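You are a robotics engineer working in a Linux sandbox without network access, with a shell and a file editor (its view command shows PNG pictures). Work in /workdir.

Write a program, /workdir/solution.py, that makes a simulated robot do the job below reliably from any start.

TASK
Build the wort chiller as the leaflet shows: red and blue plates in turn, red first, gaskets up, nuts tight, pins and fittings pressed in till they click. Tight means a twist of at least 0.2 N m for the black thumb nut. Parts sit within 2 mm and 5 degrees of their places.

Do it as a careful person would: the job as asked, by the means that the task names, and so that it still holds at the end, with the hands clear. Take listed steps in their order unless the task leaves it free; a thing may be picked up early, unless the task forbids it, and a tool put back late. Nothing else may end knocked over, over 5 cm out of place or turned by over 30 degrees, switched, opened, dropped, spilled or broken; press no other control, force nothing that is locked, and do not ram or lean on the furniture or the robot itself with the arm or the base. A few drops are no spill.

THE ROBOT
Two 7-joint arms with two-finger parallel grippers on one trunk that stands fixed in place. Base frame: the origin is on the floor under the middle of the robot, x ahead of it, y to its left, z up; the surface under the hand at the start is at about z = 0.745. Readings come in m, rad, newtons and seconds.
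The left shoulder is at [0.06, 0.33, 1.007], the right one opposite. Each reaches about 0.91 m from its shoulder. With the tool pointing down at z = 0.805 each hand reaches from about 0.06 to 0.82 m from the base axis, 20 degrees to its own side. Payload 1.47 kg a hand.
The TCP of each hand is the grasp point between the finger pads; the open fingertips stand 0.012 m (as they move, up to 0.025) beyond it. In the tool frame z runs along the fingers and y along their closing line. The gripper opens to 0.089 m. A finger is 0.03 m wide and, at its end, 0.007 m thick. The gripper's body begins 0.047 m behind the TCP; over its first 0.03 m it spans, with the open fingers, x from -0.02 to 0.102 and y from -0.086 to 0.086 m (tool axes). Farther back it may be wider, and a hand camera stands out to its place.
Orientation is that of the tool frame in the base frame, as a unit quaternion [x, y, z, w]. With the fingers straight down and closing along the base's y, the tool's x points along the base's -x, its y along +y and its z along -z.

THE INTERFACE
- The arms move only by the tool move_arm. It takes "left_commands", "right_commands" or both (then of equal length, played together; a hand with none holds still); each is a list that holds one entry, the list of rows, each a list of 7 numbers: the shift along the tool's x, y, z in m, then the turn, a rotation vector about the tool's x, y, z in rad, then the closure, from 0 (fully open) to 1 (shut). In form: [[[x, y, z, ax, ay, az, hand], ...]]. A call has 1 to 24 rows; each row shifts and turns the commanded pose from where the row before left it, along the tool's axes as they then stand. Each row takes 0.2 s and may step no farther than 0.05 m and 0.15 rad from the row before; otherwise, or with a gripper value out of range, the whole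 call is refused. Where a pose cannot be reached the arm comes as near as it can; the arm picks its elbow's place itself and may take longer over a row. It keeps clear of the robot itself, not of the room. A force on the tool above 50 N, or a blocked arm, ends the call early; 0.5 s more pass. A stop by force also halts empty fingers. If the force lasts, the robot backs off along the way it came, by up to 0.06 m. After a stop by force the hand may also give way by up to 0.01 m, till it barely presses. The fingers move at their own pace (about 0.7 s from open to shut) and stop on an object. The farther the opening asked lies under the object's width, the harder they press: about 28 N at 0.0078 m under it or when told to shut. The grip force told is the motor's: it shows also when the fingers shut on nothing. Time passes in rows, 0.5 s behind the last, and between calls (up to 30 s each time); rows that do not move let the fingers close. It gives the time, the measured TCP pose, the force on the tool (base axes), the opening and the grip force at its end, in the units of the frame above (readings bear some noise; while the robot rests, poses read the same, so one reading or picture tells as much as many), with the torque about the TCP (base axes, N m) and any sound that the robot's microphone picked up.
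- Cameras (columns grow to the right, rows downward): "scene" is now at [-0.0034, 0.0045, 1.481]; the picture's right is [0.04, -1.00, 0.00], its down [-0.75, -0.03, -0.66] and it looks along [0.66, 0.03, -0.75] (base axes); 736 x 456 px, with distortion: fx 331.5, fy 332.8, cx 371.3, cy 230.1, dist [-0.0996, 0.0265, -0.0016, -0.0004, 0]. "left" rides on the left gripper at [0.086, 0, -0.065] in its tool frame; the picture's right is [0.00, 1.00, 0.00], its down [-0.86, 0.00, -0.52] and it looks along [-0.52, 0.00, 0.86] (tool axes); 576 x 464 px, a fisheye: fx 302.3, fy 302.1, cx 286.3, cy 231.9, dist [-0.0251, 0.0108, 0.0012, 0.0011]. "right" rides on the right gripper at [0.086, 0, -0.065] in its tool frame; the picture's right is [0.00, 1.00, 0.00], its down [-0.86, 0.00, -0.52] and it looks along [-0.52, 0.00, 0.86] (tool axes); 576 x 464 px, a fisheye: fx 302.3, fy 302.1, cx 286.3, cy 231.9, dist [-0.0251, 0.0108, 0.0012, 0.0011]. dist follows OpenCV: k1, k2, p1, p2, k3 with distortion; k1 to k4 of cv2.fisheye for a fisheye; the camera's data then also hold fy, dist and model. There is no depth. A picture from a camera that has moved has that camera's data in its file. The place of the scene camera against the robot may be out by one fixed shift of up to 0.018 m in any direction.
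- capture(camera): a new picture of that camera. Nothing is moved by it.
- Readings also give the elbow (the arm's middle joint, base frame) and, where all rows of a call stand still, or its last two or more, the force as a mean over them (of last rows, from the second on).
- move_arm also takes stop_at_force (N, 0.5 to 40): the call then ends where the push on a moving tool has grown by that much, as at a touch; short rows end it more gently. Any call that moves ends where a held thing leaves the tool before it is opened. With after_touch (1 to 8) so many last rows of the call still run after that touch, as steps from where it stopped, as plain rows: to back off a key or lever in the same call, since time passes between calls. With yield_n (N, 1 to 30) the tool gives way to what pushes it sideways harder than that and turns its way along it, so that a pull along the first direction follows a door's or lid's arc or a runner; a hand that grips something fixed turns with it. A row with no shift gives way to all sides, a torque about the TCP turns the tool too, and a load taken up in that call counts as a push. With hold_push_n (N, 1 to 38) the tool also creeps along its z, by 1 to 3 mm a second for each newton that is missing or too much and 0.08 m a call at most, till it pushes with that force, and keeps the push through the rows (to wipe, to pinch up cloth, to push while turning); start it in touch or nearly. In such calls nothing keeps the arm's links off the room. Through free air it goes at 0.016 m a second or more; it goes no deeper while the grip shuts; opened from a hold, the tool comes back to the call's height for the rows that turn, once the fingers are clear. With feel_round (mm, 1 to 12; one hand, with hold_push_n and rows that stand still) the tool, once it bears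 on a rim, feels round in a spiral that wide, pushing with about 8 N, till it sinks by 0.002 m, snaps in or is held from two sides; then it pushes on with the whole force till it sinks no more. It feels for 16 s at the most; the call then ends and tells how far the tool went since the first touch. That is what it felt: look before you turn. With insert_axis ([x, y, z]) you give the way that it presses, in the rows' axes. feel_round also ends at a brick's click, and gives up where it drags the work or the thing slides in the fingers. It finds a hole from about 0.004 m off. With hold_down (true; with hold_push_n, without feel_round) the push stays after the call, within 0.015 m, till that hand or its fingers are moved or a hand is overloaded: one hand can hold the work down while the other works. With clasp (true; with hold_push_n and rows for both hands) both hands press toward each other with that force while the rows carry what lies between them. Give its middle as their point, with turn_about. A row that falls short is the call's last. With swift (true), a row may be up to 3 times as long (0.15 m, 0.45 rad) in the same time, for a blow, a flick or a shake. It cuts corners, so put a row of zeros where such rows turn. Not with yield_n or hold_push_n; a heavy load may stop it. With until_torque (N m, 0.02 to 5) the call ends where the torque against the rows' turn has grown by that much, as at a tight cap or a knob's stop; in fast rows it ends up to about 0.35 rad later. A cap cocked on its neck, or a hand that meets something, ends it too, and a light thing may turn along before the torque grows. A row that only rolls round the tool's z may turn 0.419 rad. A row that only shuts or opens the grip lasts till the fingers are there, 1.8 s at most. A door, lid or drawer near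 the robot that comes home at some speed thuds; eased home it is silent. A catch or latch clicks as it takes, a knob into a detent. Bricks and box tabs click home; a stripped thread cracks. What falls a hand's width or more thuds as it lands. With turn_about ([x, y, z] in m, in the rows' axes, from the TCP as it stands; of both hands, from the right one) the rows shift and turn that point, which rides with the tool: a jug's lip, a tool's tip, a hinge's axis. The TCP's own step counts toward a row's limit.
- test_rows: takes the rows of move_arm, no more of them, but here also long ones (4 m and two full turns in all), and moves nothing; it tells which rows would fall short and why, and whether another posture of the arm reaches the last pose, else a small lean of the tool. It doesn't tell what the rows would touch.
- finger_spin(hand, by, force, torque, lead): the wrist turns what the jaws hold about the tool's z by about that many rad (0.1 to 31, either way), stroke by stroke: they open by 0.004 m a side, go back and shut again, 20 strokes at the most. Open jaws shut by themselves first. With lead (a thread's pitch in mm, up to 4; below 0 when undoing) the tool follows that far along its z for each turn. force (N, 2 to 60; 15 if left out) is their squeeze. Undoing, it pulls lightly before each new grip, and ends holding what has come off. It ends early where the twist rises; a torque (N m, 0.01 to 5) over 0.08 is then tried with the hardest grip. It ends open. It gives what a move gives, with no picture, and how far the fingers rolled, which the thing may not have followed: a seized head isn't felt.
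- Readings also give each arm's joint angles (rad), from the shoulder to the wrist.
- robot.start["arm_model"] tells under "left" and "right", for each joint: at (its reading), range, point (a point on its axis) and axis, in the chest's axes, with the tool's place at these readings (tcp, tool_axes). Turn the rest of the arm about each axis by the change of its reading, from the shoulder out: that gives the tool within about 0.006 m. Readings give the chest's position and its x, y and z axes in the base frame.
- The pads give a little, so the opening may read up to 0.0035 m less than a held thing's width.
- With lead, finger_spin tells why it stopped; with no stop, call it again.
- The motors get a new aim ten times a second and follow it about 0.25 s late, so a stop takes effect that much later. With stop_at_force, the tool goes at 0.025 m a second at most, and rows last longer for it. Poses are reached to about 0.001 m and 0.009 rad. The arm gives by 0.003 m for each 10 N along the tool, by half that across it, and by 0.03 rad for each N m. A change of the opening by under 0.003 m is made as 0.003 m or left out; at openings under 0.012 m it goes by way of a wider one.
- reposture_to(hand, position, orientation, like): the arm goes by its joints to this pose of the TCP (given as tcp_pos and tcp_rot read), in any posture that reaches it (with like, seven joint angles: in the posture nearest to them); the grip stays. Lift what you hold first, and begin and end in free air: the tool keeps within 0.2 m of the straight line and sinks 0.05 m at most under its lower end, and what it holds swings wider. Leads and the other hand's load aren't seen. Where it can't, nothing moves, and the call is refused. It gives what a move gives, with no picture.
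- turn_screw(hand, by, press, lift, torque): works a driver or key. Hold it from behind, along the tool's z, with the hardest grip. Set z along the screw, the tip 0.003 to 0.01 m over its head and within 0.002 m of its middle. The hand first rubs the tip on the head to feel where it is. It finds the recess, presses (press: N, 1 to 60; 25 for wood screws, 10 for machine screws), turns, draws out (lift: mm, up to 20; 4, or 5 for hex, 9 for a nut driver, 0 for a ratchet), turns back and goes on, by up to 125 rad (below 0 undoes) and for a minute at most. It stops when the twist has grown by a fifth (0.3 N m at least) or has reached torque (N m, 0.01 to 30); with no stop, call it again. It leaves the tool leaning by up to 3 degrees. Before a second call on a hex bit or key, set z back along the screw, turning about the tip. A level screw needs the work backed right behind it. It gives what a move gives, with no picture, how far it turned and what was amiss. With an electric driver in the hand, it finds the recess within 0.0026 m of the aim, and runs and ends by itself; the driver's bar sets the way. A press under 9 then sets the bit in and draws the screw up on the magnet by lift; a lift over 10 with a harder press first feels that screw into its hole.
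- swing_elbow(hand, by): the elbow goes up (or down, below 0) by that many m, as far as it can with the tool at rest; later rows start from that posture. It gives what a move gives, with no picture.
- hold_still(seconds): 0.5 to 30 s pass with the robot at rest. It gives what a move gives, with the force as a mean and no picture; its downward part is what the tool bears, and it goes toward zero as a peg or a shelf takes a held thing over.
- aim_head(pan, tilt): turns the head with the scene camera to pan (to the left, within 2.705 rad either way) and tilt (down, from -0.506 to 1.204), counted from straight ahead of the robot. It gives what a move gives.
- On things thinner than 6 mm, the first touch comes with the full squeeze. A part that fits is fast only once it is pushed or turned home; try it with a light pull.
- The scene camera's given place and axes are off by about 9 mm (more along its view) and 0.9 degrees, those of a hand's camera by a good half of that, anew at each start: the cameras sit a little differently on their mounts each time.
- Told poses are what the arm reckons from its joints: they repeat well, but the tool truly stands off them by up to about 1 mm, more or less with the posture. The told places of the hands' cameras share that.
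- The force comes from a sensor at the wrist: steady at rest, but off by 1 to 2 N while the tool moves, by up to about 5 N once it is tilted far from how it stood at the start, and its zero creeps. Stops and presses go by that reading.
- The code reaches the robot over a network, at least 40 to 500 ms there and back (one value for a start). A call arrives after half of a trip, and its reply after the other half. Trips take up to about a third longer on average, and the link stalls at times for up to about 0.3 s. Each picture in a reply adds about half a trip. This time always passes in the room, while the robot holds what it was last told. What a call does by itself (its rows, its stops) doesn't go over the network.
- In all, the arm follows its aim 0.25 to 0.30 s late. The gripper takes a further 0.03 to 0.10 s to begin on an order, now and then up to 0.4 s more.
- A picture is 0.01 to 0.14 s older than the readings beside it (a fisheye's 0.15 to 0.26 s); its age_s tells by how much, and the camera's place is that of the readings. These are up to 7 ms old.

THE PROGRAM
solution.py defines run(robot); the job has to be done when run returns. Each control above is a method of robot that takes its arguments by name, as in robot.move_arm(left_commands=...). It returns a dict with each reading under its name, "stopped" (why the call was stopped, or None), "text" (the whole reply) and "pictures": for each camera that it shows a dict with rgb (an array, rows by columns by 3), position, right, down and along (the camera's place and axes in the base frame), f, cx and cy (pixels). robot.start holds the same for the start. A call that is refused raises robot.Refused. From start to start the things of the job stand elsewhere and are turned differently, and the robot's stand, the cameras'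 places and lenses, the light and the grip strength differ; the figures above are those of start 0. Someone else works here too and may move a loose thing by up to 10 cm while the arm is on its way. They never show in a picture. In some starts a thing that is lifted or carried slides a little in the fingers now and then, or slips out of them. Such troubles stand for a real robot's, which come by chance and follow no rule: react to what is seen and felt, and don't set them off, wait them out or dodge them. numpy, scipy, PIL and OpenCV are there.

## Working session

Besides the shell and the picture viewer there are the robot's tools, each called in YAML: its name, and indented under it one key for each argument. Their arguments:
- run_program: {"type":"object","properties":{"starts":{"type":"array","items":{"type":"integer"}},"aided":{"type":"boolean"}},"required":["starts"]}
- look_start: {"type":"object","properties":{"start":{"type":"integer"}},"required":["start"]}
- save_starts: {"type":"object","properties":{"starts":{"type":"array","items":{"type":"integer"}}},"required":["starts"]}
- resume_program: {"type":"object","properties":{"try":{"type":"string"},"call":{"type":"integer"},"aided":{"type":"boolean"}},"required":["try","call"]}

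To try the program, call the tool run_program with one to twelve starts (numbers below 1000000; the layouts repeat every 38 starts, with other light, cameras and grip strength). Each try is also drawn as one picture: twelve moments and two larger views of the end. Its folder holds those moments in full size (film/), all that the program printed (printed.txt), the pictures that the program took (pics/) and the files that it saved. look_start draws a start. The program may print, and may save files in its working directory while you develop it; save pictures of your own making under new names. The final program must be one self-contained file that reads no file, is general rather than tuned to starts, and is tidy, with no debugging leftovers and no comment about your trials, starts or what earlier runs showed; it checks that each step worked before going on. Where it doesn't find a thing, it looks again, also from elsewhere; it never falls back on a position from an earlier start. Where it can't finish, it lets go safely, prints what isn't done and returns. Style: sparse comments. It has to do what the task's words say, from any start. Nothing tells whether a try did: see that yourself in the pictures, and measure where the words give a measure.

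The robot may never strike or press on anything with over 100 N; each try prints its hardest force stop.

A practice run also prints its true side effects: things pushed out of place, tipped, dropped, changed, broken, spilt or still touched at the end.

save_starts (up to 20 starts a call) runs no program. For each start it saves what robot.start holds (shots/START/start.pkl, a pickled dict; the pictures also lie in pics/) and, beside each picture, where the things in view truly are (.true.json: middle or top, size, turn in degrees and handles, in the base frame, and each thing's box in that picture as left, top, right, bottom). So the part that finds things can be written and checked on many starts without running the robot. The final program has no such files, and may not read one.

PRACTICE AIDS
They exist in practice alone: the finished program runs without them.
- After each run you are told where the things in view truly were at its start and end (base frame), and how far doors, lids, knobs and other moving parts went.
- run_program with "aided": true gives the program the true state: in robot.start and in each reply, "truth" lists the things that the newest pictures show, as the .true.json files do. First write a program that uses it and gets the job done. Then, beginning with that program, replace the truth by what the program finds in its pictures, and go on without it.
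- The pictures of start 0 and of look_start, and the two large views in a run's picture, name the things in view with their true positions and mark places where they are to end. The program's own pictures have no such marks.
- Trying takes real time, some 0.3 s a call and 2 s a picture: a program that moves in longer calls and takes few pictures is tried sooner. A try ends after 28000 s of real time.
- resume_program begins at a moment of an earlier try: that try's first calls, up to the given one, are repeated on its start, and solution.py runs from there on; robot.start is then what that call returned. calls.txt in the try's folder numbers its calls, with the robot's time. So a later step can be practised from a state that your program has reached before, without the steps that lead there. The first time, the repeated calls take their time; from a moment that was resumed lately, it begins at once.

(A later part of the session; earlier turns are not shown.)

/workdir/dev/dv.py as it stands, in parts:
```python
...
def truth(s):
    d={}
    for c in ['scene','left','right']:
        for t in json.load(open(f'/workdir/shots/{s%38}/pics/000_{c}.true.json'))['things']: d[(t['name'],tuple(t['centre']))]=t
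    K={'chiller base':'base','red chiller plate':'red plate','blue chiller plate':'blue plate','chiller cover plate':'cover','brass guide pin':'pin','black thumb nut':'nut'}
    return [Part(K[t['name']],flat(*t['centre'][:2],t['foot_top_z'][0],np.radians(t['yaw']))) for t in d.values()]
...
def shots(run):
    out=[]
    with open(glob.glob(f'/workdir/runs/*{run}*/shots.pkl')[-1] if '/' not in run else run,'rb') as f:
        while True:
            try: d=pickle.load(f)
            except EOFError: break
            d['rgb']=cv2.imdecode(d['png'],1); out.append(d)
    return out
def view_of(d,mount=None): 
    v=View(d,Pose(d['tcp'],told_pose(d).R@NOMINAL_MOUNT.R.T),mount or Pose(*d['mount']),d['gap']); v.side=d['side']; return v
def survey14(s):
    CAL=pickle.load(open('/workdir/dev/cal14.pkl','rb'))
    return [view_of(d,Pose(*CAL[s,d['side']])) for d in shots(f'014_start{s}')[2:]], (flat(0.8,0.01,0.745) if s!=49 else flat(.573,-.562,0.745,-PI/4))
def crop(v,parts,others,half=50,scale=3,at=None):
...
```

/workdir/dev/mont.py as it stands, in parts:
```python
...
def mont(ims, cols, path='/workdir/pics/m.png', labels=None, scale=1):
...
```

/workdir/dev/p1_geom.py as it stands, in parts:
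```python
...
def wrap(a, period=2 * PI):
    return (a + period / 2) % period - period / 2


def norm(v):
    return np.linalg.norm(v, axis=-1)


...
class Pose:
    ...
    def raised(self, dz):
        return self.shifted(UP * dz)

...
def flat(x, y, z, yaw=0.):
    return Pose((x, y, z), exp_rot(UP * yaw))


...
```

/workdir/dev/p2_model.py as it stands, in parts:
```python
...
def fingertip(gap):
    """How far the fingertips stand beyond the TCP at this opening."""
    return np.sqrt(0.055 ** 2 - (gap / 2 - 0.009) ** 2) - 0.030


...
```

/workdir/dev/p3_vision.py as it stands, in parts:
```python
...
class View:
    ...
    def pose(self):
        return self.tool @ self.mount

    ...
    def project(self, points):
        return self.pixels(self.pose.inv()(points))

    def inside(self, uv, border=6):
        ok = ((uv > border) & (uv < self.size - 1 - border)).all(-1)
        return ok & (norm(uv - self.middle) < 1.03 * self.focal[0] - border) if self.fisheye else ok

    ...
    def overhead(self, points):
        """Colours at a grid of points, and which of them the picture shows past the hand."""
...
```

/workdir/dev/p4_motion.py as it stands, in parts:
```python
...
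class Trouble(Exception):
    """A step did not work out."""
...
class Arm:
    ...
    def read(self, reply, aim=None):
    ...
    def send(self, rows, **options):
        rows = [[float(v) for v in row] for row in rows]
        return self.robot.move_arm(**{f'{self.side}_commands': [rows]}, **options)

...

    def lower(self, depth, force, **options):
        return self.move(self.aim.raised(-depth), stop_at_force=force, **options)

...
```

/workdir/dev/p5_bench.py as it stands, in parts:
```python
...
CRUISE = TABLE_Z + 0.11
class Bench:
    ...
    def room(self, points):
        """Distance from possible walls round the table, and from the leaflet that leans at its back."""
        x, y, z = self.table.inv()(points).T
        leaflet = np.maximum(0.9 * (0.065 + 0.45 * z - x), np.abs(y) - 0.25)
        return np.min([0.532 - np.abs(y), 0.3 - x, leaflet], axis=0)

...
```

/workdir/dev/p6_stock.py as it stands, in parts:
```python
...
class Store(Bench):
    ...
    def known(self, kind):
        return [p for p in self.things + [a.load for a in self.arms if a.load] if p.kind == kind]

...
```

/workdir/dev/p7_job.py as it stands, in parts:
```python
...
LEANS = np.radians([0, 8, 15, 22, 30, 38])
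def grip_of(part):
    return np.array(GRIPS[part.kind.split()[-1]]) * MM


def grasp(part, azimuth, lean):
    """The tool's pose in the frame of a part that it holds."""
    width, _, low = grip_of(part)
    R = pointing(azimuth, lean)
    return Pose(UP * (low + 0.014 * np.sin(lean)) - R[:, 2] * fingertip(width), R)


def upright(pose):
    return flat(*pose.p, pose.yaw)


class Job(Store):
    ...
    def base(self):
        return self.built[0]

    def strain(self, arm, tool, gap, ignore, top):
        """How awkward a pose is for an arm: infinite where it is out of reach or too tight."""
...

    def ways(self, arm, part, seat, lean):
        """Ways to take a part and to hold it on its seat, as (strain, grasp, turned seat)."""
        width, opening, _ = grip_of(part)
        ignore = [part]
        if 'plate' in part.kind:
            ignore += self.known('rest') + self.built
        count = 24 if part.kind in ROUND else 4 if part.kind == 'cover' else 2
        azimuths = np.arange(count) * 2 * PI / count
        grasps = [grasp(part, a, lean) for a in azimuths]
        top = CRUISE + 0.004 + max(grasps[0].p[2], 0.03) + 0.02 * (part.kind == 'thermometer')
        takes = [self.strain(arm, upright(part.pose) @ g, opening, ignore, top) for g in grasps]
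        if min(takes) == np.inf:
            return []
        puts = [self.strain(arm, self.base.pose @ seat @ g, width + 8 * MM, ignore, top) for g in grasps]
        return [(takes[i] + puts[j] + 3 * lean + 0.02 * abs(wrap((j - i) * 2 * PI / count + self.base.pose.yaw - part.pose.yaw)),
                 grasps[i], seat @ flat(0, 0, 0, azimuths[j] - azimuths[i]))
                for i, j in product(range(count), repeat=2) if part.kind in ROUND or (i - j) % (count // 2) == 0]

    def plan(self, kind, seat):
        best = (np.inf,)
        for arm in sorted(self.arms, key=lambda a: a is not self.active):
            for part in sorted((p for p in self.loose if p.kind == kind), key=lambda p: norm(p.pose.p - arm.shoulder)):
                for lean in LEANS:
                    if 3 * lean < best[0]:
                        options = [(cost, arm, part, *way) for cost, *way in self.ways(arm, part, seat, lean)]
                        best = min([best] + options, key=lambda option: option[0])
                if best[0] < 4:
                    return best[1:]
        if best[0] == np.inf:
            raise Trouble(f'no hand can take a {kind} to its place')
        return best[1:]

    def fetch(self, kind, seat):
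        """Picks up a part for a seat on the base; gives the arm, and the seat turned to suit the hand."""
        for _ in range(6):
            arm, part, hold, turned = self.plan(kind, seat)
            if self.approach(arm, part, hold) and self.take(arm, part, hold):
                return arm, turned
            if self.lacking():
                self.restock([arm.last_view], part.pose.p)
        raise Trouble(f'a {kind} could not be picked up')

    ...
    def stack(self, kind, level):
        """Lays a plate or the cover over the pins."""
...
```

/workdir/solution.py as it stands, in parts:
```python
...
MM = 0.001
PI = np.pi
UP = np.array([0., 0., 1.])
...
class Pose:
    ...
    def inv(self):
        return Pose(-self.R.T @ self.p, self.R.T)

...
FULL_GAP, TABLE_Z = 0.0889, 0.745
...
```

View /workdir/pics/m.png

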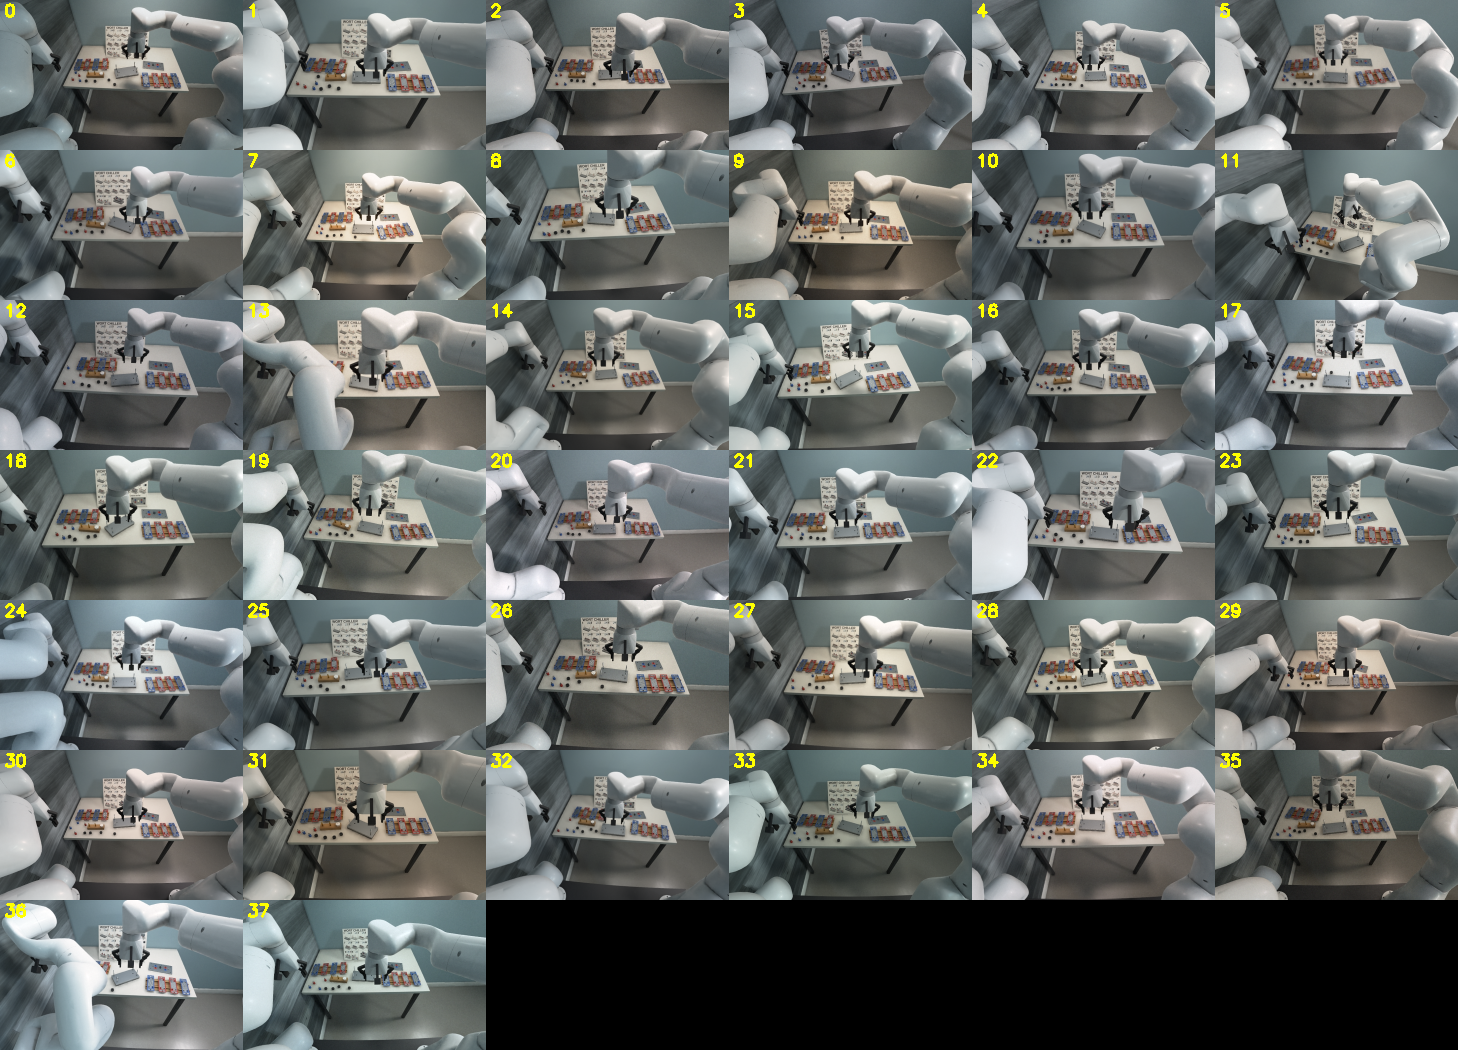

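```bash
cd /workdir; cat dev/x10.py; echo; grep -v "^$" runs/012_start0/printed.txt | cut -c1-260 | tail -75
```

```text
def push_in(L,part,W,az,lean,az2,grip_z,gap,target,seen):
    Rg=pointing(D(az),D(lean))
    grasp=lambda: Pose(part.pose.p+UP*grip_z-Rg[:,2]*0.018,Rg)
    L.grip(gap); jump(L,grasp().raised(0.1),0); L.move(grasp().raised(0.04)); v=snap(L,'part'); fit(v,part,W,(3,3,.3,.1,.1,.01))
    L.move(grasp(),stop_at_force=6); L.grip(0); say(L,'shut'); held=L.pose.inv()@part.pose
    L.move(L.aim.raised(0.03)); say(L,'lift'); L.move(L.aim.raised(0.09))
    s=flat(*W['cover'].pose(target),part.pose.yaw+D(az2-az)); jump(L,s.raised(seen+0.03)@held.inv(),0); part.pose=L.pose@held
    v=snap(L,'over'); fit(v,W['cover'],W); fit(v,part,W,(1,1,1,1,1,.01)); held=v.tool.inv()@part.pose
    goal=Pose(W['cover'].pose(target)-L.aim.R@held.p,L.aim.R)
    L.move(goal.raised(seen+0.005)); snap(L,'near')
    for F in (3,8,16,24):
        L.move(L.aim.raised(-0.035),stop_at_force=F); say(L,'push %d'%F); print('height',((L.pose.p-goal.p)*1000).round(1))
    snap(L,'in'); L.grip(gap); sync(L); L.move(L.aim.raised(0.06)); part.pose=flat(*W['cover'].pose(target)); v=snap(L,'after'); fit(v,part,W,(1,1,4,1,1,.01))
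def run(robot):
    robot,L,R,W=built(robot); base=W['base']
    W['rf0'].pose=flat(.6175,.4173,.745)
    push_in(L,W['rf0'],W,0,15,-30,0.013,0.032,(PORT_X,PORT_Y,COVER_H),0.014)
    push_in(L,W['thermo'],W,0,0,-30,0.006,0.045,(0,0,BOSS_TOP),0.028)
    goal,held=take_nut(L,W['nut0'],W,-30,0,-25,(-1,-1))
    def send(rows,name,**k):
        t=L.robot.n; r=L.read(L.send(rows,**k)); print(name,'t %.1f'%r['time_s'],L.pose.p,'q7',L.q[6],'F',L.force,'M',L.last_moment,'gap',L.gap)
    op=1-0.032/FULL_GAP; total=0
    for k in range(8):
        back=-(2.9-L.q[6]); n=int(abs(back)/0.415)+1
        rows=[[0,0,0,0,0,0,op]]+[[0,0,0,0,0,back/n,op]]*n
        if k==1:
            try: n=int(abs(back)/0.62)+1; send([[0,0,0,0,0,0,op]]+[[0,0,0,0,0,back/n,op]]*n,'back swift',swift=True); rows=None
            except robot.Refused as e: print('refused',e)
        if rows: send(rows,'back')
        q=L.q[6]; send([[0,0,0.0009*(k>0),0,0,0,op],[0,0,0,0,0,0,1]]+[[0,0,0,0,0,5.8/14,1]]*14,'turn',until_torque=0.35); total+=q-L.q[6]; print('total',total)
        if L.stopped and total>25: break
    for k in range(6): send([[0,0,0,0,0,0.1,1]],'creep')
    send([[0,0,0,0,0,0,op]],'open'); L.closure=op; L.move(L.aim.raised(0.06)); snap(L,'done')

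height [ 0.  -0.7  7.5]
   #17 move_arm >> stopped in row 1 (left hand): FORCE
push 8 l [ 0.6951 -0.0263  0.8478] err [0. 0. 0.] [0. 0. 0.] F [ 0.6 -0.1 -1.8] gap 0.0176
height [ 0.1 -0.7  5.2]
   #18 move_arm >> stopped in row 1 (left hand): FORCE
push 16 l [ 0.6958 -0.0266  0.8467] err [0. 0. 0.] [0. 0. 0.] F [ 0.   0.1 -0.1] gap 0.0176
height [ 0.8 -1.   4.1]
   #19 move_arm >> stopped in row 1 (left hand): FORCE
push 24 l [ 0.6959 -0.0264  0.8454] err [0. 0. 0.] [0. 0. 0.] F [0.  0.1 0. ] gap 0.0176
height [ 0.9 -0.8  2.8]
fit red fitting [ 0.6989 -0.0287  0.8131] d [-0.13 -0.39  0.73] yaw 0.00 tilt 0.14 (0.0, 9)
jump l [0.6289 0.2178 0.8971] err [ 0.1 -0.4 -0.9] [-2.  2.  2.] F [ 0.3  0.  -0.1] gap 0.0444
fit thermometer [0.6291 0.218  0.7741] d [ 0.29 -0.24  0.15] yaw -87.80 tilt 0.01 (np.float64(0.9009009009009009), 111)
shut l [0.629  0.2179 0.7982] err [-0.1 -0.1  0.1] [-2.  2.  2.] F [ 0.5  0.  -0.2] gap 0.0319
lift l [0.6284 0.2183 0.8274] err [-0.7  0.3 -0.7] [-2.  4.  2.] F [ 0.5 -0.1 -0.4] gap 0.0319
jump l [0.6753 0.008  0.9208] err [ 0.1 -0.9  0.4] [ 3. -1. -0.] F [ 0.   0.  -0.1] gap 0.0319
fit cover [0.6745 0.0088 0.8044] d [-0.84 -0.14  0.09] yaw -75.49 tilt 0.03 (np.float64(0.9456521739130435), 276)
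fit thermometer [0.6751 0.0087 0.8964] d [-0.35  0.62 -0.38] yaw -117.82 tilt 0.16 (np.float64(0.896551724137931), 116)
   #41 move_arm >> stopped in row 1 (left hand): FORCE
push 3 l [0.6744 0.0088 0.8769] err [0. 0. 0.] [0. 0. 0.] F [-0.2 -0.1 -3.6] gap 0.0319
height [-0.  -0.2 14. ]
   #42 move_arm >> stopped in row 1 (left hand): FORCE
push 8 l [0.6754 0.0084 0.8712] err [0. 0. 0.] [0. 0. 0.] F [ 0.4 -0.4 -0.7] gap 0.0319
height [ 1.  -0.6  8.3]
   #43 move_arm >> heard: snap | stopped in row 1 (left hand): FORCE
push 16 l [0.6754 0.0085 0.8669] err [0. 0. 0.] [0. 0. 0.] F [ 0.5 -0.2 -4.9] gap 0.0319
height [ 1.  -0.5  4. ]
   #44 move_arm >> stopped in row 1 (left hand): FORCE
push 24 l [0.6754 0.0087 0.8637] err [0. 0. 0.] [0. 0. 0.] F [ 0.  -0.2 -0.7] gap 0.0319
height [ 1.  -0.3  0.8]
fit thermometer [0.6746 0.009  0.8398] d [0.14 0.19 1.38] yaw -0.00 tilt 0.28 (np.float64(0.8571428571428571), 98)
jump l [0.5377 0.0969 0.8747] err [-0.3 -0.1  0.2] [-3. -3. -5.] F [ 0.5  0.  -0.1] gap 0.0396
fit nut [0.5365 0.0963 0.7449] d [-1.46 -0.73 -0.07] yaw -0.00 tilt 0.00 (np.float64(1.0), 50)
shut l [0.5364 0.0967 0.775 ] err [-0.1  0.4  0.6] [-1. -4.  4.] F [ 0.1 -0.1  0. ] gap 0.024
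jump l [0.6212 0.0801 0.9038] err [ 0.4 -0.3  0.2] [-0.  0.  2.] F [ 0.2  0.1 -0.1] gap 0.024
fit cover [0.6738 0.0084 0.8045] d [-0.63 -0.39  0.09] yaw -75.40 tilt 0.02 (np.float64(0.8950276243093923), 362)
fit base [0.6746 0.0077 0.7445] d [-0.58 -0.81 -0.01] yaw -75.25 tilt 0.01 (np.float64(0.9038461538461539), 52)
fit nut [0.6204 0.0798 0.8734] d [-0.99  0.15 -0.37] yaw 5.09 tilt 0.43 (np.float64(1.0), 47)
   #66 move_arm >> stopped in row 1 (left hand): FORCE
touch l [0.6212 0.0795 0.862 ] err [0. 0. 0.] [0. 0. 0.] F [-0.2 -0.1 -0.4] gap 0.024
depth [-0.2885 -0.1193  2.227 ]
back t 459.8 [0.6211 0.0788 0.8627] q7 2.704 F [ 0.3  0.1 -0.3] M [-0.03, 0.04, -0.01] gap 0.0319
turn t 464.1 [0.621  0.0799 0.862 ] q7 -2.691 F [ 0.1 -0.1 -0.4] M [0.01, 0.01, 0.0] gap 0.0
total 5.395
refused row 2 steps farther than a row can; nothing moved
back t 468.2 [0.6217 0.0803 0.8625] q7 2.506 F [ 0.2 -0.4 -0.2] M [0.06, 0.01, 0.0] gap 0.0319
turn t 472.2 [0.6215 0.0792 0.8618] q7 -2.88 F [ 0.1  0.1 -0.2] M [-0.03, 0.01, 0.0] gap 0.0
total 10.780999999999999
back t 476.2 [0.6208 0.079  0.8613] q7 2.478 F [ 0.2 -0.2 -0.1] M [0.02, 0.03, 0.0] gap 0.0319
turn t 480.4 [0.6212 0.0793 0.8606] q7 -2.904 F [ 0.3  0.1 -0.1] M [-0.01, 0.03, -0.01] gap 0.0
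total 16.162999999999997
back t 484.4 [0.6217 0.0796 0.8606] q7 2.489 F [ 0.3 -0.1 -0.1] M [0.0, 0.04, -0.01] gap 0.0319
turn t 488.7 [0.6218 0.0795 0.8605] q7 -2.899 F [ 0.  -0.1  0.1] M [0.0, -0.02, 0.0] gap 0.0
total 21.550999999999995
back t 492.7 [0.6211 0.0791 0.8598] q7 2.48 F [ 0.3  0.  -0.2] M [0.0, 0.03, -0.01] gap 0.0319
turn t 496.7 [0.6211 0.0793 0.8593] q7 -2.896 F [ 0.3  0.1 -0.1] M [-0.02, 0.03, -0.01] gap 0.0
total 26.926999999999992
back t 500.8 [0.6211 0.0797 0.8584] q7 2.478 F [ 0.1  0.  -0.3] M [-0.01, 0.01, -0.01] gap 0.0319
turn t 505.0 [0.6218 0.0803 0.8584] q7 -2.906 F [0.3 1.5 2.2] M [0.06, 0.0, -0.02] gap 0.0
total 32.31099999999999
back t 509.2 [0.6216 0.0799 0.8582] q7 2.492 F [ 0.3  0.  -0.1] M [0.0, 0.04, -0.01] gap 0.0319
turn t 513.4 [0.6211 0.0792 0.8581] q7 -2.901 F [-1.2  0.3  2.6] M [0.0, 0.08, 0.0] gap 0.0
total 37.70399999999999
back t 517.4 [0.6211 0.0791 0.857 ] q7 2.48 F [ 0.3 -0.1 -0.3] M [0.0, 0.03, -0.01] gap 0.0319
turn t 521.8 [0.6214 0.0797 0.855 ] q7 -2.889 F [ 0.4  1.  -0.1] M [-0.01, 0.02, 0.01] gap 0.024
total 43.07299999999999
creep t 522.6 [0.6214 0.0797 0.855 ] q7 -2.978 F [ 0.   0.2 -0.2] M [-0.01, 0.01, 0.01] gap 0.024
creep t 523.5 [0.6214 0.0797 0.855 ] q7 -3.072 F [ 0.1  0.1 -0.1] M [0.01, 0.03, 0.0] gap 0.024
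creep t 524.3 [0.6214 0.0796 0.8551] q7 -3.056 F [ 0.5 -0.8 -0.2] M [0.1, -0.04, 0.0] gap 0.024
creep t 525.1 [0.6213 0.0797 0.8551] q7 -3.054 F [-0.4 -0.8 -0.2] M [0.09, -0.04, 0.02] gap 0.024
creep t 525.9 [0.6213 0.0796 0.8554] q7 -3.061 F [-0.4 -0.7  0. ] M [0.04, -0.06, 0.01] gap 0.024
   #90 move_arm >> left hand out of reach, approached as far as the arm can: row 1 (row 1: joint 7 at its end (1 is at the shoulder); short by 0.002 m and 0.052 rad) | stopped in row 1 (left hand): the held thing left the tool; the commanded pose is now the me
creep t 526.9 [0.6161 0.0729 0.8574] q7 -3.061 F [-1.6 -1.4  1.5] M [0.04, -0.02, 0.01] gap 0.0
open t 528.0 [0.6167 0.0746 0.8579] q7 -3.063 F [0.1 0.  0.1] M [0.0, 0.0, -0.01] gap 0.0319
   #92 move_arm >> left hand out of reach, approached as far as the arm can: row 2 (row 2: joint 7 at its end (1 is at the shoulder); short by 0.021 m and 0.0 rad)
```

```bash
cd /workdir; grep -v "^$" runs/011_start0/printed.txt | cut -c1-300 | head -70; ls runs/012_start0 runs/014_start41
```

```text
jump l [0.6215 0.0793 0.9032] err [ 0.2 -0.6 -0.3] [-2.  0.  1.] F [ 0.1 -0.1  0.1] gap 0.04
   #5 finger_spin >> fingers rolled: 12.008 | strokes: 5
spin {'by': 12, 'lead': 2.6, 'torque': 0.3} l [0.6214 0.0794 0.842 ] err [0. 0. 0.] [0. 0. 0.] F [ 0.2 -0.2 -0.1] gap 0.0356
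   took 40.30000000000007 q7 -2.351 M [0.01, 0.02, -0.01]
jump l [0.5825 0.1492 0.8741] err [ 0.5  0.2 -0.4] [ 2.  2. -2.] F [ 0.2  0.  -0.2] gap 0.0405
fit nut [0.581  0.1488 0.7449] d [-0.95 -0.18 -0.06] yaw -0.00 tilt 0.00 (np.float64(0.9), 50)
shut l [0.5807 0.1487 0.7746] err [-0.3 -0.1  0.2] [ 2.  4. -4.] F [ 0.  -0.1  0.1] gap 0.0231
jump l [0.6863 0.0972 0.9027] err [-0.1 -0.2 -0.5] [ 4. -0.  1.] F [-0.1 -0.1 -0.5] gap 0.0231
fit cover [0.675  0.0083 0.8048] d [-0.2  -0.24  0.25] yaw -75.33 tilt 0.09 (np.float64(0.989501312335958), 381)
fit base [0.6742 0.0079 0.7445] d [-1.04 -0.59  0.04] yaw -75.18 tilt 0.05 (np.float64(0.8164556962025317), 158)
fit nut [0.6858 0.0975 0.8727] d [-0.89  0.11 -0.32] yaw -9.96 tilt 0.42 (np.float64(1.0), 44)
   #24 move_arm >> stopped in row 1 (left hand): FORCE
touch l [0.6858 0.0973 0.848 ] err [0. 0. 0.] [0. 0. 0.] F [ 0.6 -0.2  0.7] gap 0.0231
depth [ 0.44   -0.3284 15.8998]
foot [0.6854 0.0972 0.8176]
stroke 0 total 2.80 gap 0.024 F0 [ 3.1 -1.4 -0.3] F [3.5 0.4 2.3] M [0.04, 0.07, 0.01] z 0.8165 err [1.5 0.6 0.9]
stroke 1 total 5.59 gap 0.0231 F0 [ 3.4 -1.8 -0.2] F [ 3.2 -0.7  2.2] M [0.05, 0.09, 0.02] z 0.8153 err [ 1.3  0.4 -0.2]
stroke 2 total 8.39 gap 0.0235 F0 [ 2.9 -1.5 -0.2] F [ 2.4 -0.3  2.3] M [0.02, 0.08, -0.01] z 0.8142 err [ 1.2  0.3 -2. ]
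stroke 3 total 11.18 gap 0.0235 F0 [ 3.2 -1.5 -0.1] F [ 3.1 -0.7  2.4] M [0.05, 0.06, 0.02] z 0.8130 err [ 1.2  0.6 -2.5]
stroke 4 total 13.97 gap 0.0231 F0 [ 4.1 -1.7 -0.2] F [ 3.4 -0.7  1.1] M [0.01, 0.04, 0.1] z 0.8125 err [ 1.1  0.5 -4.2]
stroke 5 total 16.76 gap 0.0235 F0 [ 2.4 -1.1  2.3] F [ 3.4 -0.7  2.4] M [0.0, 0.07, 0.13] z 0.8125 err [ 1.   0.1 -4.1]
stroke 6 total 19.55 gap 0.0235 F0 [ 2.7 -1.2  1.6] F [ 3.3 -0.7  2.2] M [-0.04, 0.06, 0.11] z 0.8125 err [ 0.9 -0.2 -4.2]
stroke 7 total 22.34 gap 0.0231 F0 [ 3.  -2.4  1.3] F [ 2.  -0.9  3.3] M [0.13, 0.03, 0.11] z 0.8125 err [ 1.   0.2 -4.1]
stroke 8 total 25.13 gap 0.0235 F0 [ 2.7 -1.   1.9] F [ 4.6 -1.2  1. ] M [-0.04, 0.02, 0.09] z 0.8125 err [ 0.9 -0.  -4.3]
stroke 9 total 27.92 gap 0.0235 F0 [ 2.6 -0.9  1. ] F [ 4.1 -0.7  1.4] M [0.02, 0.03, 0.11] z 0.8125 err [ 0.8 -0.  -4. ]
stroke 10 total 30.70 gap 0.0231 F0 [ 2.3 -1.4  1.8] F [ 3.5 -1.2  1.8] M [-0.02, 0.05, 0.11] z 0.8125 err [ 0.5 -0.  -4.1]
stroke 11 total 33.49 gap 0.0235 F0 [ 2.3 -1.2  1.5] F [ 3.5 -0.6  1.7] M [-0.02, 0.0, 0.11] z 0.8125 err [ 0.6 -0.1 -4. ]
stroke 12 total 36.28 gap 0.024 F0 [ 2.5 -1.1  1.4] F [ 3.9 -0.9  1.3] M [0.01, 0.04, 0.04] z 0.8125 err [ 0.4 -0.1 -4. ]
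stroke 13 total 39.07 gap 0.0235 F0 [ 1.2 -0.9  0.3] F [ 3.2 -0.7  2. ] M [0.03, 0.01, 0.14] z 0.8125 err [ 0.6  0.6 -4.4]
   #86 move_arm >> stopped in row 14 (left hand): the torque grew by the amount asked; the commanded pose is now the measured one
stroke 14 total 40.51 gap 0.0231 F0 [-0.2  1.   0.5] F [ 0.4  0.7 -0.1] M [0.05, -0.09, -0.08] z 0.8125 err [0. 0. 0.]
fit cover [0.6734 0.0086 0.8054] d [-1.59  0.32  0.66] yaw -75.31 tilt 0.25 (np.float64(0.9352331606217616), 386)
fit nut [0.6854 0.0972 0.8116] d [-0.04 -0.08 -1.4 ] yaw -0.00 tilt 0.03 (np.float64(0.5384615384615384), 39)
jump l [0.5592 0.264  0.8741] err [0.1 0.3 0. ] [ 4. -0.  2.] F [ 0.4  0.1 -0.3] gap 0.0405
fit nut [0.5622 0.263  0.745 ] d [-0.79  0.01 -0.03] yaw -0.00 tilt 0.00 (np.float64(0.9), 50)
shut l [0.5583 0.2636 0.7743] err [-0.  -0.1  0.2] [4. 2. 2.] F [-0.2  0.1  0.1] gap 0.0231
jump l [ 0.6589 -0.0792  0.9027] err [-0.2 -0.1 -0.2] [ 1. -2.  2.] F [ 0.1  0.2 -0.2] gap 0.0231
fit cover [0.6733 0.0096 0.8055] d [-0.12  0.99  0.09] yaw -74.69 tilt 0.25 (np.float64(0.8340807174887892), 223)
fit base [0.6743 0.0084 0.7446] d [0.11 0.52 0.06] yaw -75.08 tilt 0.04 (np.float64(0.8805970149253731), 67)
fit nut [ 0.6621 -0.0808  0.8728] d [-0.34  0.22 -0.55] yaw -19.90 tilt 0.34 (np.float64(0.7441860465116279), 43)
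   #108 move_arm >> stopped in row 1 (left hand): FORCE
touch l [ 0.6594 -0.0788  0.8478] err [0. 0. 0.] [0. 0. 0.] F [0.2 0.2 0.7] gap 0.0231
depth [ 0.3455  0.2216 15.6005]
foot [ 0.6626 -0.0807  0.818 ]
stroke 0 total 1.84 gap 0.024 F0 [ 1.1 -2.5 -0.5] F [ 2.9 -0.5  2.8] M [-0.01, 0.02, 0.03] z 0.8173 err [0.2 1.4 0.9]
stroke 1 total 3.67 gap 0.0235 F0 [ 1.5 -2.  -0.5] F [ 3.8 -0.5  0.8] M [0.0, -0.1, 0.05] z 0.8165 err [ 0.3  1.5 -0.3]
stroke 2 total 5.50 gap 0.024 F0 [ 1.6 -2.4 -0.2] F [ 4.8 -1.4  0. ] M [-0.13, 0.03, 0.05] z 0.8158 err [ 0.1  1.7 -1. ]
stroke 3 total 7.34 gap 0.0235 F0 [ 3.2 -3.6 -0.3] F [ 5.  -2.2 -0.1] M [0.02, 0.05, 0.03] z 0.8150 err [ 0.2  1.5 -1.5]
stroke 4 total 9.17 gap 0.024 F0 [ 0.4 -3.2  1.8] F [1.7 1.  3.7] M [-0.04, -0.13, 0.03] z 0.8142 err [ 0.2  2.9 -1. ]
stroke 5 total 11.00 gap 0.0231 F0 [ 0.6 -4.5  3.7] F [2.7 0.  4.8] M [0.02, 0.11, 0.04] z 0.8135 err [ 0.1  4.1 -0.5]
   #138 move_arm >> stopped in row 15 (left hand): the torque grew by the amount asked; the commanded pose is now the measured one
stroke 6 total 12.66 gap 0.024 F0 [-0.7 -4.4  5.2] F [ 1.5 -0.8  2.5] M [0.03, -0.05, -0.09] z 0.8128 err [0. 0. 0.]
fit cover [0.6736 0.0098 0.8055] d [0.28 0.24 0.01] yaw -74.99 tilt 0.28 (np.float64(0.9351851851851852), 216)
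fit nut [ 0.6623 -0.0801  0.8154] d [-0.3   0.66  2.41] yaw -0.00 tilt 0.03 (np.float64(0.7857142857142857), 42)
jump l [0.5537 0.3411 0.8733] err [-0.4  0.7  0.6] [-3. -1.  2.] F [-0.1  0.2  0.1] gap 0.0396
fit nut [0.5614 0.3387 0.745 ] d [-0.63 -0.26 -0.02] yaw -0.00 tilt 0.00 (np.float64(0.8333333333333334), 48)
shut l [0.5537 0.3405 0.774 ] err [0.2 0.4 1.3] [-3. -3. -0.] F [0.3 1.2 2.5] gap 0.0235
jump l [ 0.7221 -0.058   0.9032] err [0.1 0.7 0.6] [-2. -3. -1.] F [ 0.   0.4 -0.2] gap 0.0235
fit cover [0.6737 0.0094 0.8056] d [ 0.17 -0.46  0.07] yaw -75.26 tilt 0.29 (np.float64(0.987012987012987), 77)
fit base [0.6743 0.0085 0.7446] d [-0.01  0.05  0.  ] yaw -75.07 tilt 0.04 (np.float64(0.8333333333333334), 18)
fit nut [ 0.7286 -0.0623  0.874 ] d [-0.2   0.06 -0.23] yaw -20.07 tilt 0.26 (np.float64(0.717948717948718), 39)
   #164 move_arm >> stopped in row 1 (left hand): FORCE
touch l [ 0.7221 -0.059   0.8473] err [0. 0. 0.] [0. 0. 0.] F [-0.2  0.4  0.7] gap 0.0235
depth [-0.1009  0.2007 15.32  ]
foot [ 0.7288 -0.063   0.8184]
stroke 0 total 1.40 gap 0.024 F0 [-0.2  0.6  0.1] F [-0.7  3.6  0.9] M [0.08, -0.04, 0.02] z 0.8178 err [-0.2  1.2  1. ]
stroke 1 total 2.80 gap 0.0235 F0 [ 0.3 -0.1  0.1] F [2.9 2.9 0.9] M [-0.05, 0.04, 0.03] z 0.8172 err [-0.5  1.7  0.4]
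stroke 2 total 4.20 gap 0.0231 F0 [ 0.6 -2.3  0. ] F [3.3 2.6 1.3] M [0.02, 0.04, 0.04] z 0.8166 err [-0.8  2.4 -0.2]
stroke 3 total 5.59 gap 0.024 F0 [ 1.4 -2.2  0.2] F [3.8 2.2 1.2] M [0.02, 0.05, 0.05] z 0.8160 err [-0.9  2.6 -0.8]
stroke 4 total 6.99 gap 0.024 F0 [ 1.6 -2.6  0. ] F [4.5 2.5 0.9] M [-0.02, 0.04, 0.06] z 0.8155 err [-1.2  3.5 -1.4]
runs/012_start0:
calls.txt
film
film.png
pics
printed.txt
shots.pkl
solution.py
times.txt

runs/014_start41:
calls.txt
film
film.png
pics
printed.txt
shots.pkl
solution.py
start.pkl
times.txt
```

```bash
cd /workdir/dev; python - <<'EOF'
import re
def sub(f,a,b):
    s=open(f).read(); assert s.count(a)==1,(f,a,s.count(a)); open(f,'w').write(s.replace(a,b))
sub('p5_bench.py','''        """Distance from possible walls round the table, and from the leaflet that leans at its back."""''','''        """Distance from the walls at the table's left and back, and from the leaflet that leans there."""''')
sub('p5_bench.py','''np.min([0.532 - np.abs(y), 0.3 - x, leaflet], axis=0)''','''np.min([0.535 - y, 0.6 + y, 0.3 - x, leaflet], axis=0)''')
sub('p4_motion.py','''    def lower(self, depth, force, **options):''','''    def roll(self, by, gap, shift=(0, 0, 0), rate=0.415, **options):
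        """Sets the fingers, then turns the tool about its own axis."""
        self.closure = 1 - gap / FULL_GAP
        n = int(abs(by) / rate) + 1
        rows = [[0] * 6] + [[*(shift @ self.pose.R), 0, 0, 0]] * int(np.any(shift)) + [[0, 0, 0, 0, 0, by / n]] * n + [[0] * 6]
        self.read(self.send([row + [self.closure] for row in rows], **options))

    def lower(self, depth, force, **options):''')
s=open('p7_job.py').read()
a=s.index('    def ways(self'); b=s.index('    def fetch(self')
s=s[:a]+'''    def ways(self, arm, part, seat, lean):
        """Ways to take a part and to hold it on its seat, as (strain, grasp, turned seat)."""
        width, opening, _ = grip_of(part)
        ignore = [part] + [p for p in self.known('rest') if 'plate' in part.kind]
        count = 24 if part.kind in ROUND else 4 if part.kind == 'cover' else 2
        azimuths = np.arange(count) * 2 * PI / count
        grasps = [grasp(part, a, lean) for a in azimuths]
        top = CRUISE + 0.004 + max(grasps[0].p[2], 0.03) + 0.02 * (part.kind == 'thermometer')
        takes = [self.strain(arm, upright(part.pose) @ g, opening, ignore, top) for g in grasps]
        if min(takes) == np.inf:
            return []
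        place = (self.base.pose @ seat).raised(6 * MM * ('plate' in part.kind))
        puts = [self.strain(arm, place @ g, width + 9 * MM, ignore, top) for g in grasps]
        return [(takes[i] + puts[j] + 0.02 * abs(wrap(azimuths[j] - azimuths[i] + place.yaw - part.pose.yaw)),
                 grasps[i], seat @ flat(0, 0, 0, azimuths[j] - azimuths[i]))
                for i, j in product(range(count), repeat=2) if part.kind in ROUND or (i - j) % (count // 2) == 0]

    def plan(self, kind, seat):
        """The arm, the part and the grasp that strain least; an upright tool and the busy arm are preferred."""
        parts = [p for p in self.loose if p.kind == kind]
        choices = sorted(product(self.arms, parts, LEANS), key=lambda c: norm(c[1].pose.p - c[0].shoulder))
        extras = [(8 if kind in ROUND else 4) * lean + (arm is not self.active) + 0.01 * k / len(choices)
                  for k, (arm, _, lean) in enumerate(choices)]
        best = (np.inf,)
        for k in np.argsort(extras):
            if extras[k] > best[0] - 0.5:
                break
            arm, part, lean = choices[k]
            options = [(cost + extras[k], arm, part, *way) for cost, *way in self.ways(arm, part, seat, lean)]
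            best = min([best] + options, key=lambda option: option[0])
        if best[0] == np.inf:
            raise Trouble(f'no hand can take a {kind} to its place')
        return best[1:]

'''+s[b:]
s=s.replace('''    return Pose(UP * (low + 0.014 * np.sin(lean)) - R[:, 2] * fingertip(width), R)''','''    nearer = -0.025 * np.cos(azimuth) if 'plate' in part.kind and lean == LEANS[-1] else 0
    return Pose((nearer, 0, low + 0.014 * np.sin(lean)) - R[:, 2] * fingertip(width), R)''')
open('p7_job.py','w').write(s)
EOF
python t12.py 0,11,33,18,3,17 & python t12.py 7,15,19,31,36,37; wait
```

```text
7 piL0/0 piL0/0 plL8/1 plL8/0 plR0/0 plR0/0 plR0/0 plR0/0 plL15/0 plL8/1 coR15/0 nuR0/0 nuL0/0 nuL0/0 nuL0/0 fiL0/1 fiL0/1 fiL0/1 fiL0/1 thL0/1 7s
0 piL15/1 piL0/0 plL8/1 plL8/0 plL8/0 plL8/1 plR0/1 plR0/1 plR0/1 plL8/1 coR8/0 nuR8/0 nuL0/0 nuL8/1 nuL0/0 fiL8/2 fiL0/1 fiL8/1 fiL0/1 thL0/2 7s
15 piL15/1 piL0/0 plL0/1 plL0/1 plL8/0 plL0/1 plR0/0 plR0/0 plR0/0 plR0/0 coR8/0 nuR8/0 nuL0/0 nuL8/0 nuL0/0 fiL0/2 fiL0/1 fiL0/1 fiL0/1 thL0/1 8s
19 piL0/0 piL0/0 plL8/1 plL8/0 plL8/1 plL8/1 plR0/0 plR0/0 plR0/0 plR0/0 coR15/0 nuR0/0 nuL0/0 nuL0/0 nuL0/0 fiL0/1 fiL0/1 fiL0/1 fiL0/1 thL0/1 6s
31 piL0/0 piL0/0 plL0/1 plL0/1 plL8/0 plL0/1 plR0/0 plR0/0 plR0/0 plR0/0 coR15/0 nuR0/1 nuL0/0 nuL0/0 nuL0/1 fiL0/1 fiL0/1 fiL0/1 fiL0/1 thL0/1 7s
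36 piL15/1 piL0/0 plL8/1 plL8/0 plL8/0 plL8/0 plR0/1 plR0/1 plR0/1 plR0/1 coR8/1 nuR8/1 nuL0/0 nuL8/1 nuL0/0 fiL8/2 fiL0/1 fiL8/1 fiL0/1 thL0/1 7s
37 piL8/0 piL0/0 plL8/1 plL8/0 plL8/0 plR0/1 plR0/1 plR0/1 plR0/1 FAIL:blue plate coR8/1 nuR0/0 nuL0/0 nuL0/0 nuL0/0 fiL8/1 fiL0/1 fiL0/1 fiL0/1 thL0/1 6sTraceback (most recent call last):
  File "/workdir/dev/t12.py", line 30, in <module>
    cost=min(c for c,*_ in J.ways(arm,part,seat,np.arccos(-hold.R[2,2])))
ValueError: min() iterable argument is empty
```

```bash
cd /workdir/dev; sed -i 's/lean == LEANS\[-1\]/lean > 0.6/' p7_job.py; python - <<'EOF'
from dv import *
for n in range(38):
    T=truth(n); tb=flat(0.8,0.01,0.745) if n!=11 else flat(.573,-.562,0.745,-PI/4)
    p=max((t for t in T if 'plate' in t.kind),key=lambda t:tb.inv()(t.pose.p)[1])
    print(n,'%.3f %.0f'%(tb.inv()(p.pose.p)[1],np.degrees(wrap(p.pose.yaw-tb.yaw,PI))),end=' | ')
V,tb=survey14(41)
v=[x for x in V if x.side=='left'][2]
im=np.ascontiguousarray(v.data['rgb']).copy()
from mont import mont
ims=[]
for v in [x for x in V if x.side=='left'][1:5]:
    im=(255*(v.data['rgb']/255.)**.7).astype(np.uint8)
    for y,c in ((.52,(0,255,0)),(.54,(255,0,255)),(.56,(255,255,0))):
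        for u in v.project(tb(np.array([[0.33,y,z] for z in np.arange(0,.3,.02)]+[[x,y,0] for x in np.arange(-.3,.3,.03)]))): 
            if v.inside(u): cv2.circle(im,tuple(u.astype(int).tolist()),1,c,-1)
    ims.append(im)
mont(ims,2)
EOF
```

```text
0 0.457 5 | 1 0.427 -5 | 2 0.435 -2 | 3 0.445 -7 | 4 0.460 -4 | 5 0.455 7 | 6 0.441 6 | 7 0.419 3 | 8 0.450 4 | 9 0.415 1 | 10 0.449 -7 | 11 0.445 0 | 12 0.368 1 | 13 0.448 -5 | 14 0.431 0 | 15 0.444 6 | 16 0.457 -5 | 17 0.430 -7 | 18 0.440 0 | 19 0.455 4 | 20 0.447 5 | 21 0.466 0 | 22 0.403 0 | 23 0.421 0 | 24 0.455 0 | 25 0.440 6 | 26 0.427 1 | 27 0.460 -5 | 28 0.450 5 | 29 0.369 -5 | 30 0.441 0 | 31 0.450 5 | 32 0.371 -4 | 33 0.441 -5 | 34 0.437 0 | 35 0.420 -10 | 36 0.432 -5 | 37 0.462 4 | 
```

View /workdir/pics/m.png

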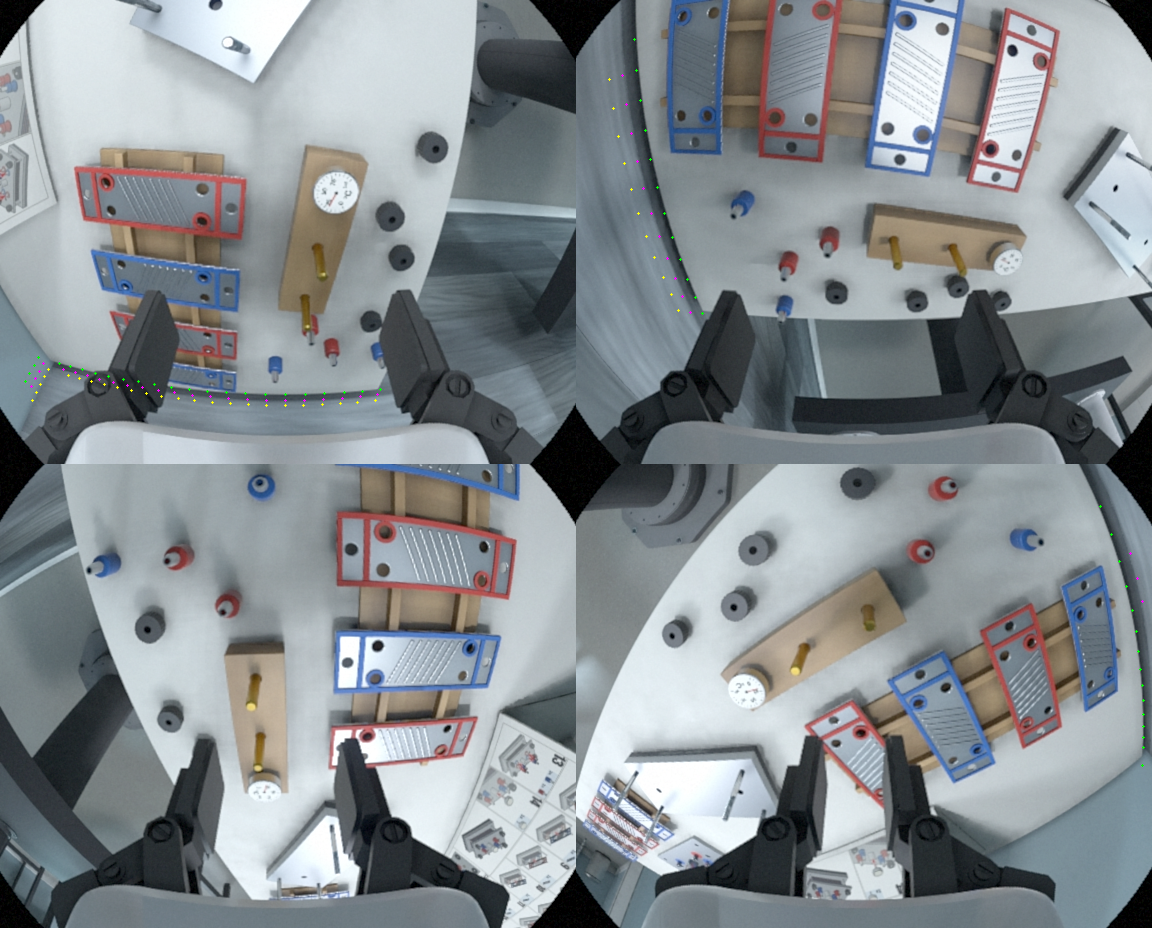

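```bash
cd /workdir/dev; python - <<'EOF'
from dv import *
from itertools import combinations
for s in (41,53,55,58,49):
    V,tb=survey14(s); V=[v for v in V if v.side=='left' or s==49]
    X,Z=np.meshgrid(np.arange(-.4,.3,.003),np.arange(0.0,.14,.002)); out=[]
    ys=np.arange(.52,.60,.004)
    for y in ys:
        P=tb(np.stack([X,0*X+y,Z],-1)); ims=[]
        for v in V:
            c,m=v.overhead(P); g=np.log(c.mean(-1)+5); g=cv2.GaussianBlur(g,(0,0),1)-cv2.GaussianBlur(g,(0,0),5); m=cv2.erode(np.float32(m*(v.pose.inv()(P)[...,2]>0.05)),np.ones((13,13))); ims.append((np.clip(g,-.05,.05),m))
        num=den=0
        for (a,ma),(b,mb) in combinations(ims,2):
            m=ma*mb; num+=(a*b*m).sum(); den+=np.sqrt((a*a*m).sum()*(b*b*m).sum())
        out.append(num/(den+1e-9))
    print(s,ys[np.argmax(out)],np.round(out,2))
EOF
```

```text
41 0.52 [1. 1. 1. 0. 0. 0. 0. 0. 0. 0. 0. 0. 0. 0. 0. 0. 0. 0. 0. 0.]
53 0.52 [0. 0. 0. 0. 0. 0. 0. 0. 0. 0. 0. 0. 0. 0. 0. 0. 0. 0. 0. 0.]
55 0.524 [0.94 1.   1.   1.   0.   0.   0.   0.   0.   0.   0.   0.   0.   0.   0.   0.   0.   0.   0.   0.  ]
58 0.52 [1. 1. 0. 0. 0. 0. 0. 0. 0. 0. 0. 0. 0. 0. 0. 0. 0. 0. 0. 0.]
49 0.532 [0.93 1.   1.   1.   1.   1.   0.   0.   0.   0.   0.   0.   0.   0.   0.   0.   0.   0.   0.   0.  ]
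```

```bash
cd /workdir/dev; python - <<'EOF'
from dv import *
CAL=pickle.load(open('cal14.pkl','rb')); ims=[]
for s in (41,53,55,58):
    V,tb=survey14(s); v0=view_of(shots(f'014_start{s}')[0],Pose(*CAL[s,'left']))
    for v in (v0,[x for x in V if x.side=='left'][1]):
        X,Y=np.meshgrid(np.arange(.1,.6,.002),np.arange(.66,.46,-.001)); c,m=v.overhead(np.stack([X,Y,0*X],-1)); c=(255*(c/255).clip(0,1)**.7).astype(np.uint8).copy()
        for k in range(0,200,20): c[k,:12]=(255,255,0); cv2.putText(c,'%.2f'%(.66-k*.001),(14,k+4),0,.35,(255,255,0),1)
        ims.append(c)
mont(ims,4,scale=1.5)
EOF
```

```text
(no output)
```

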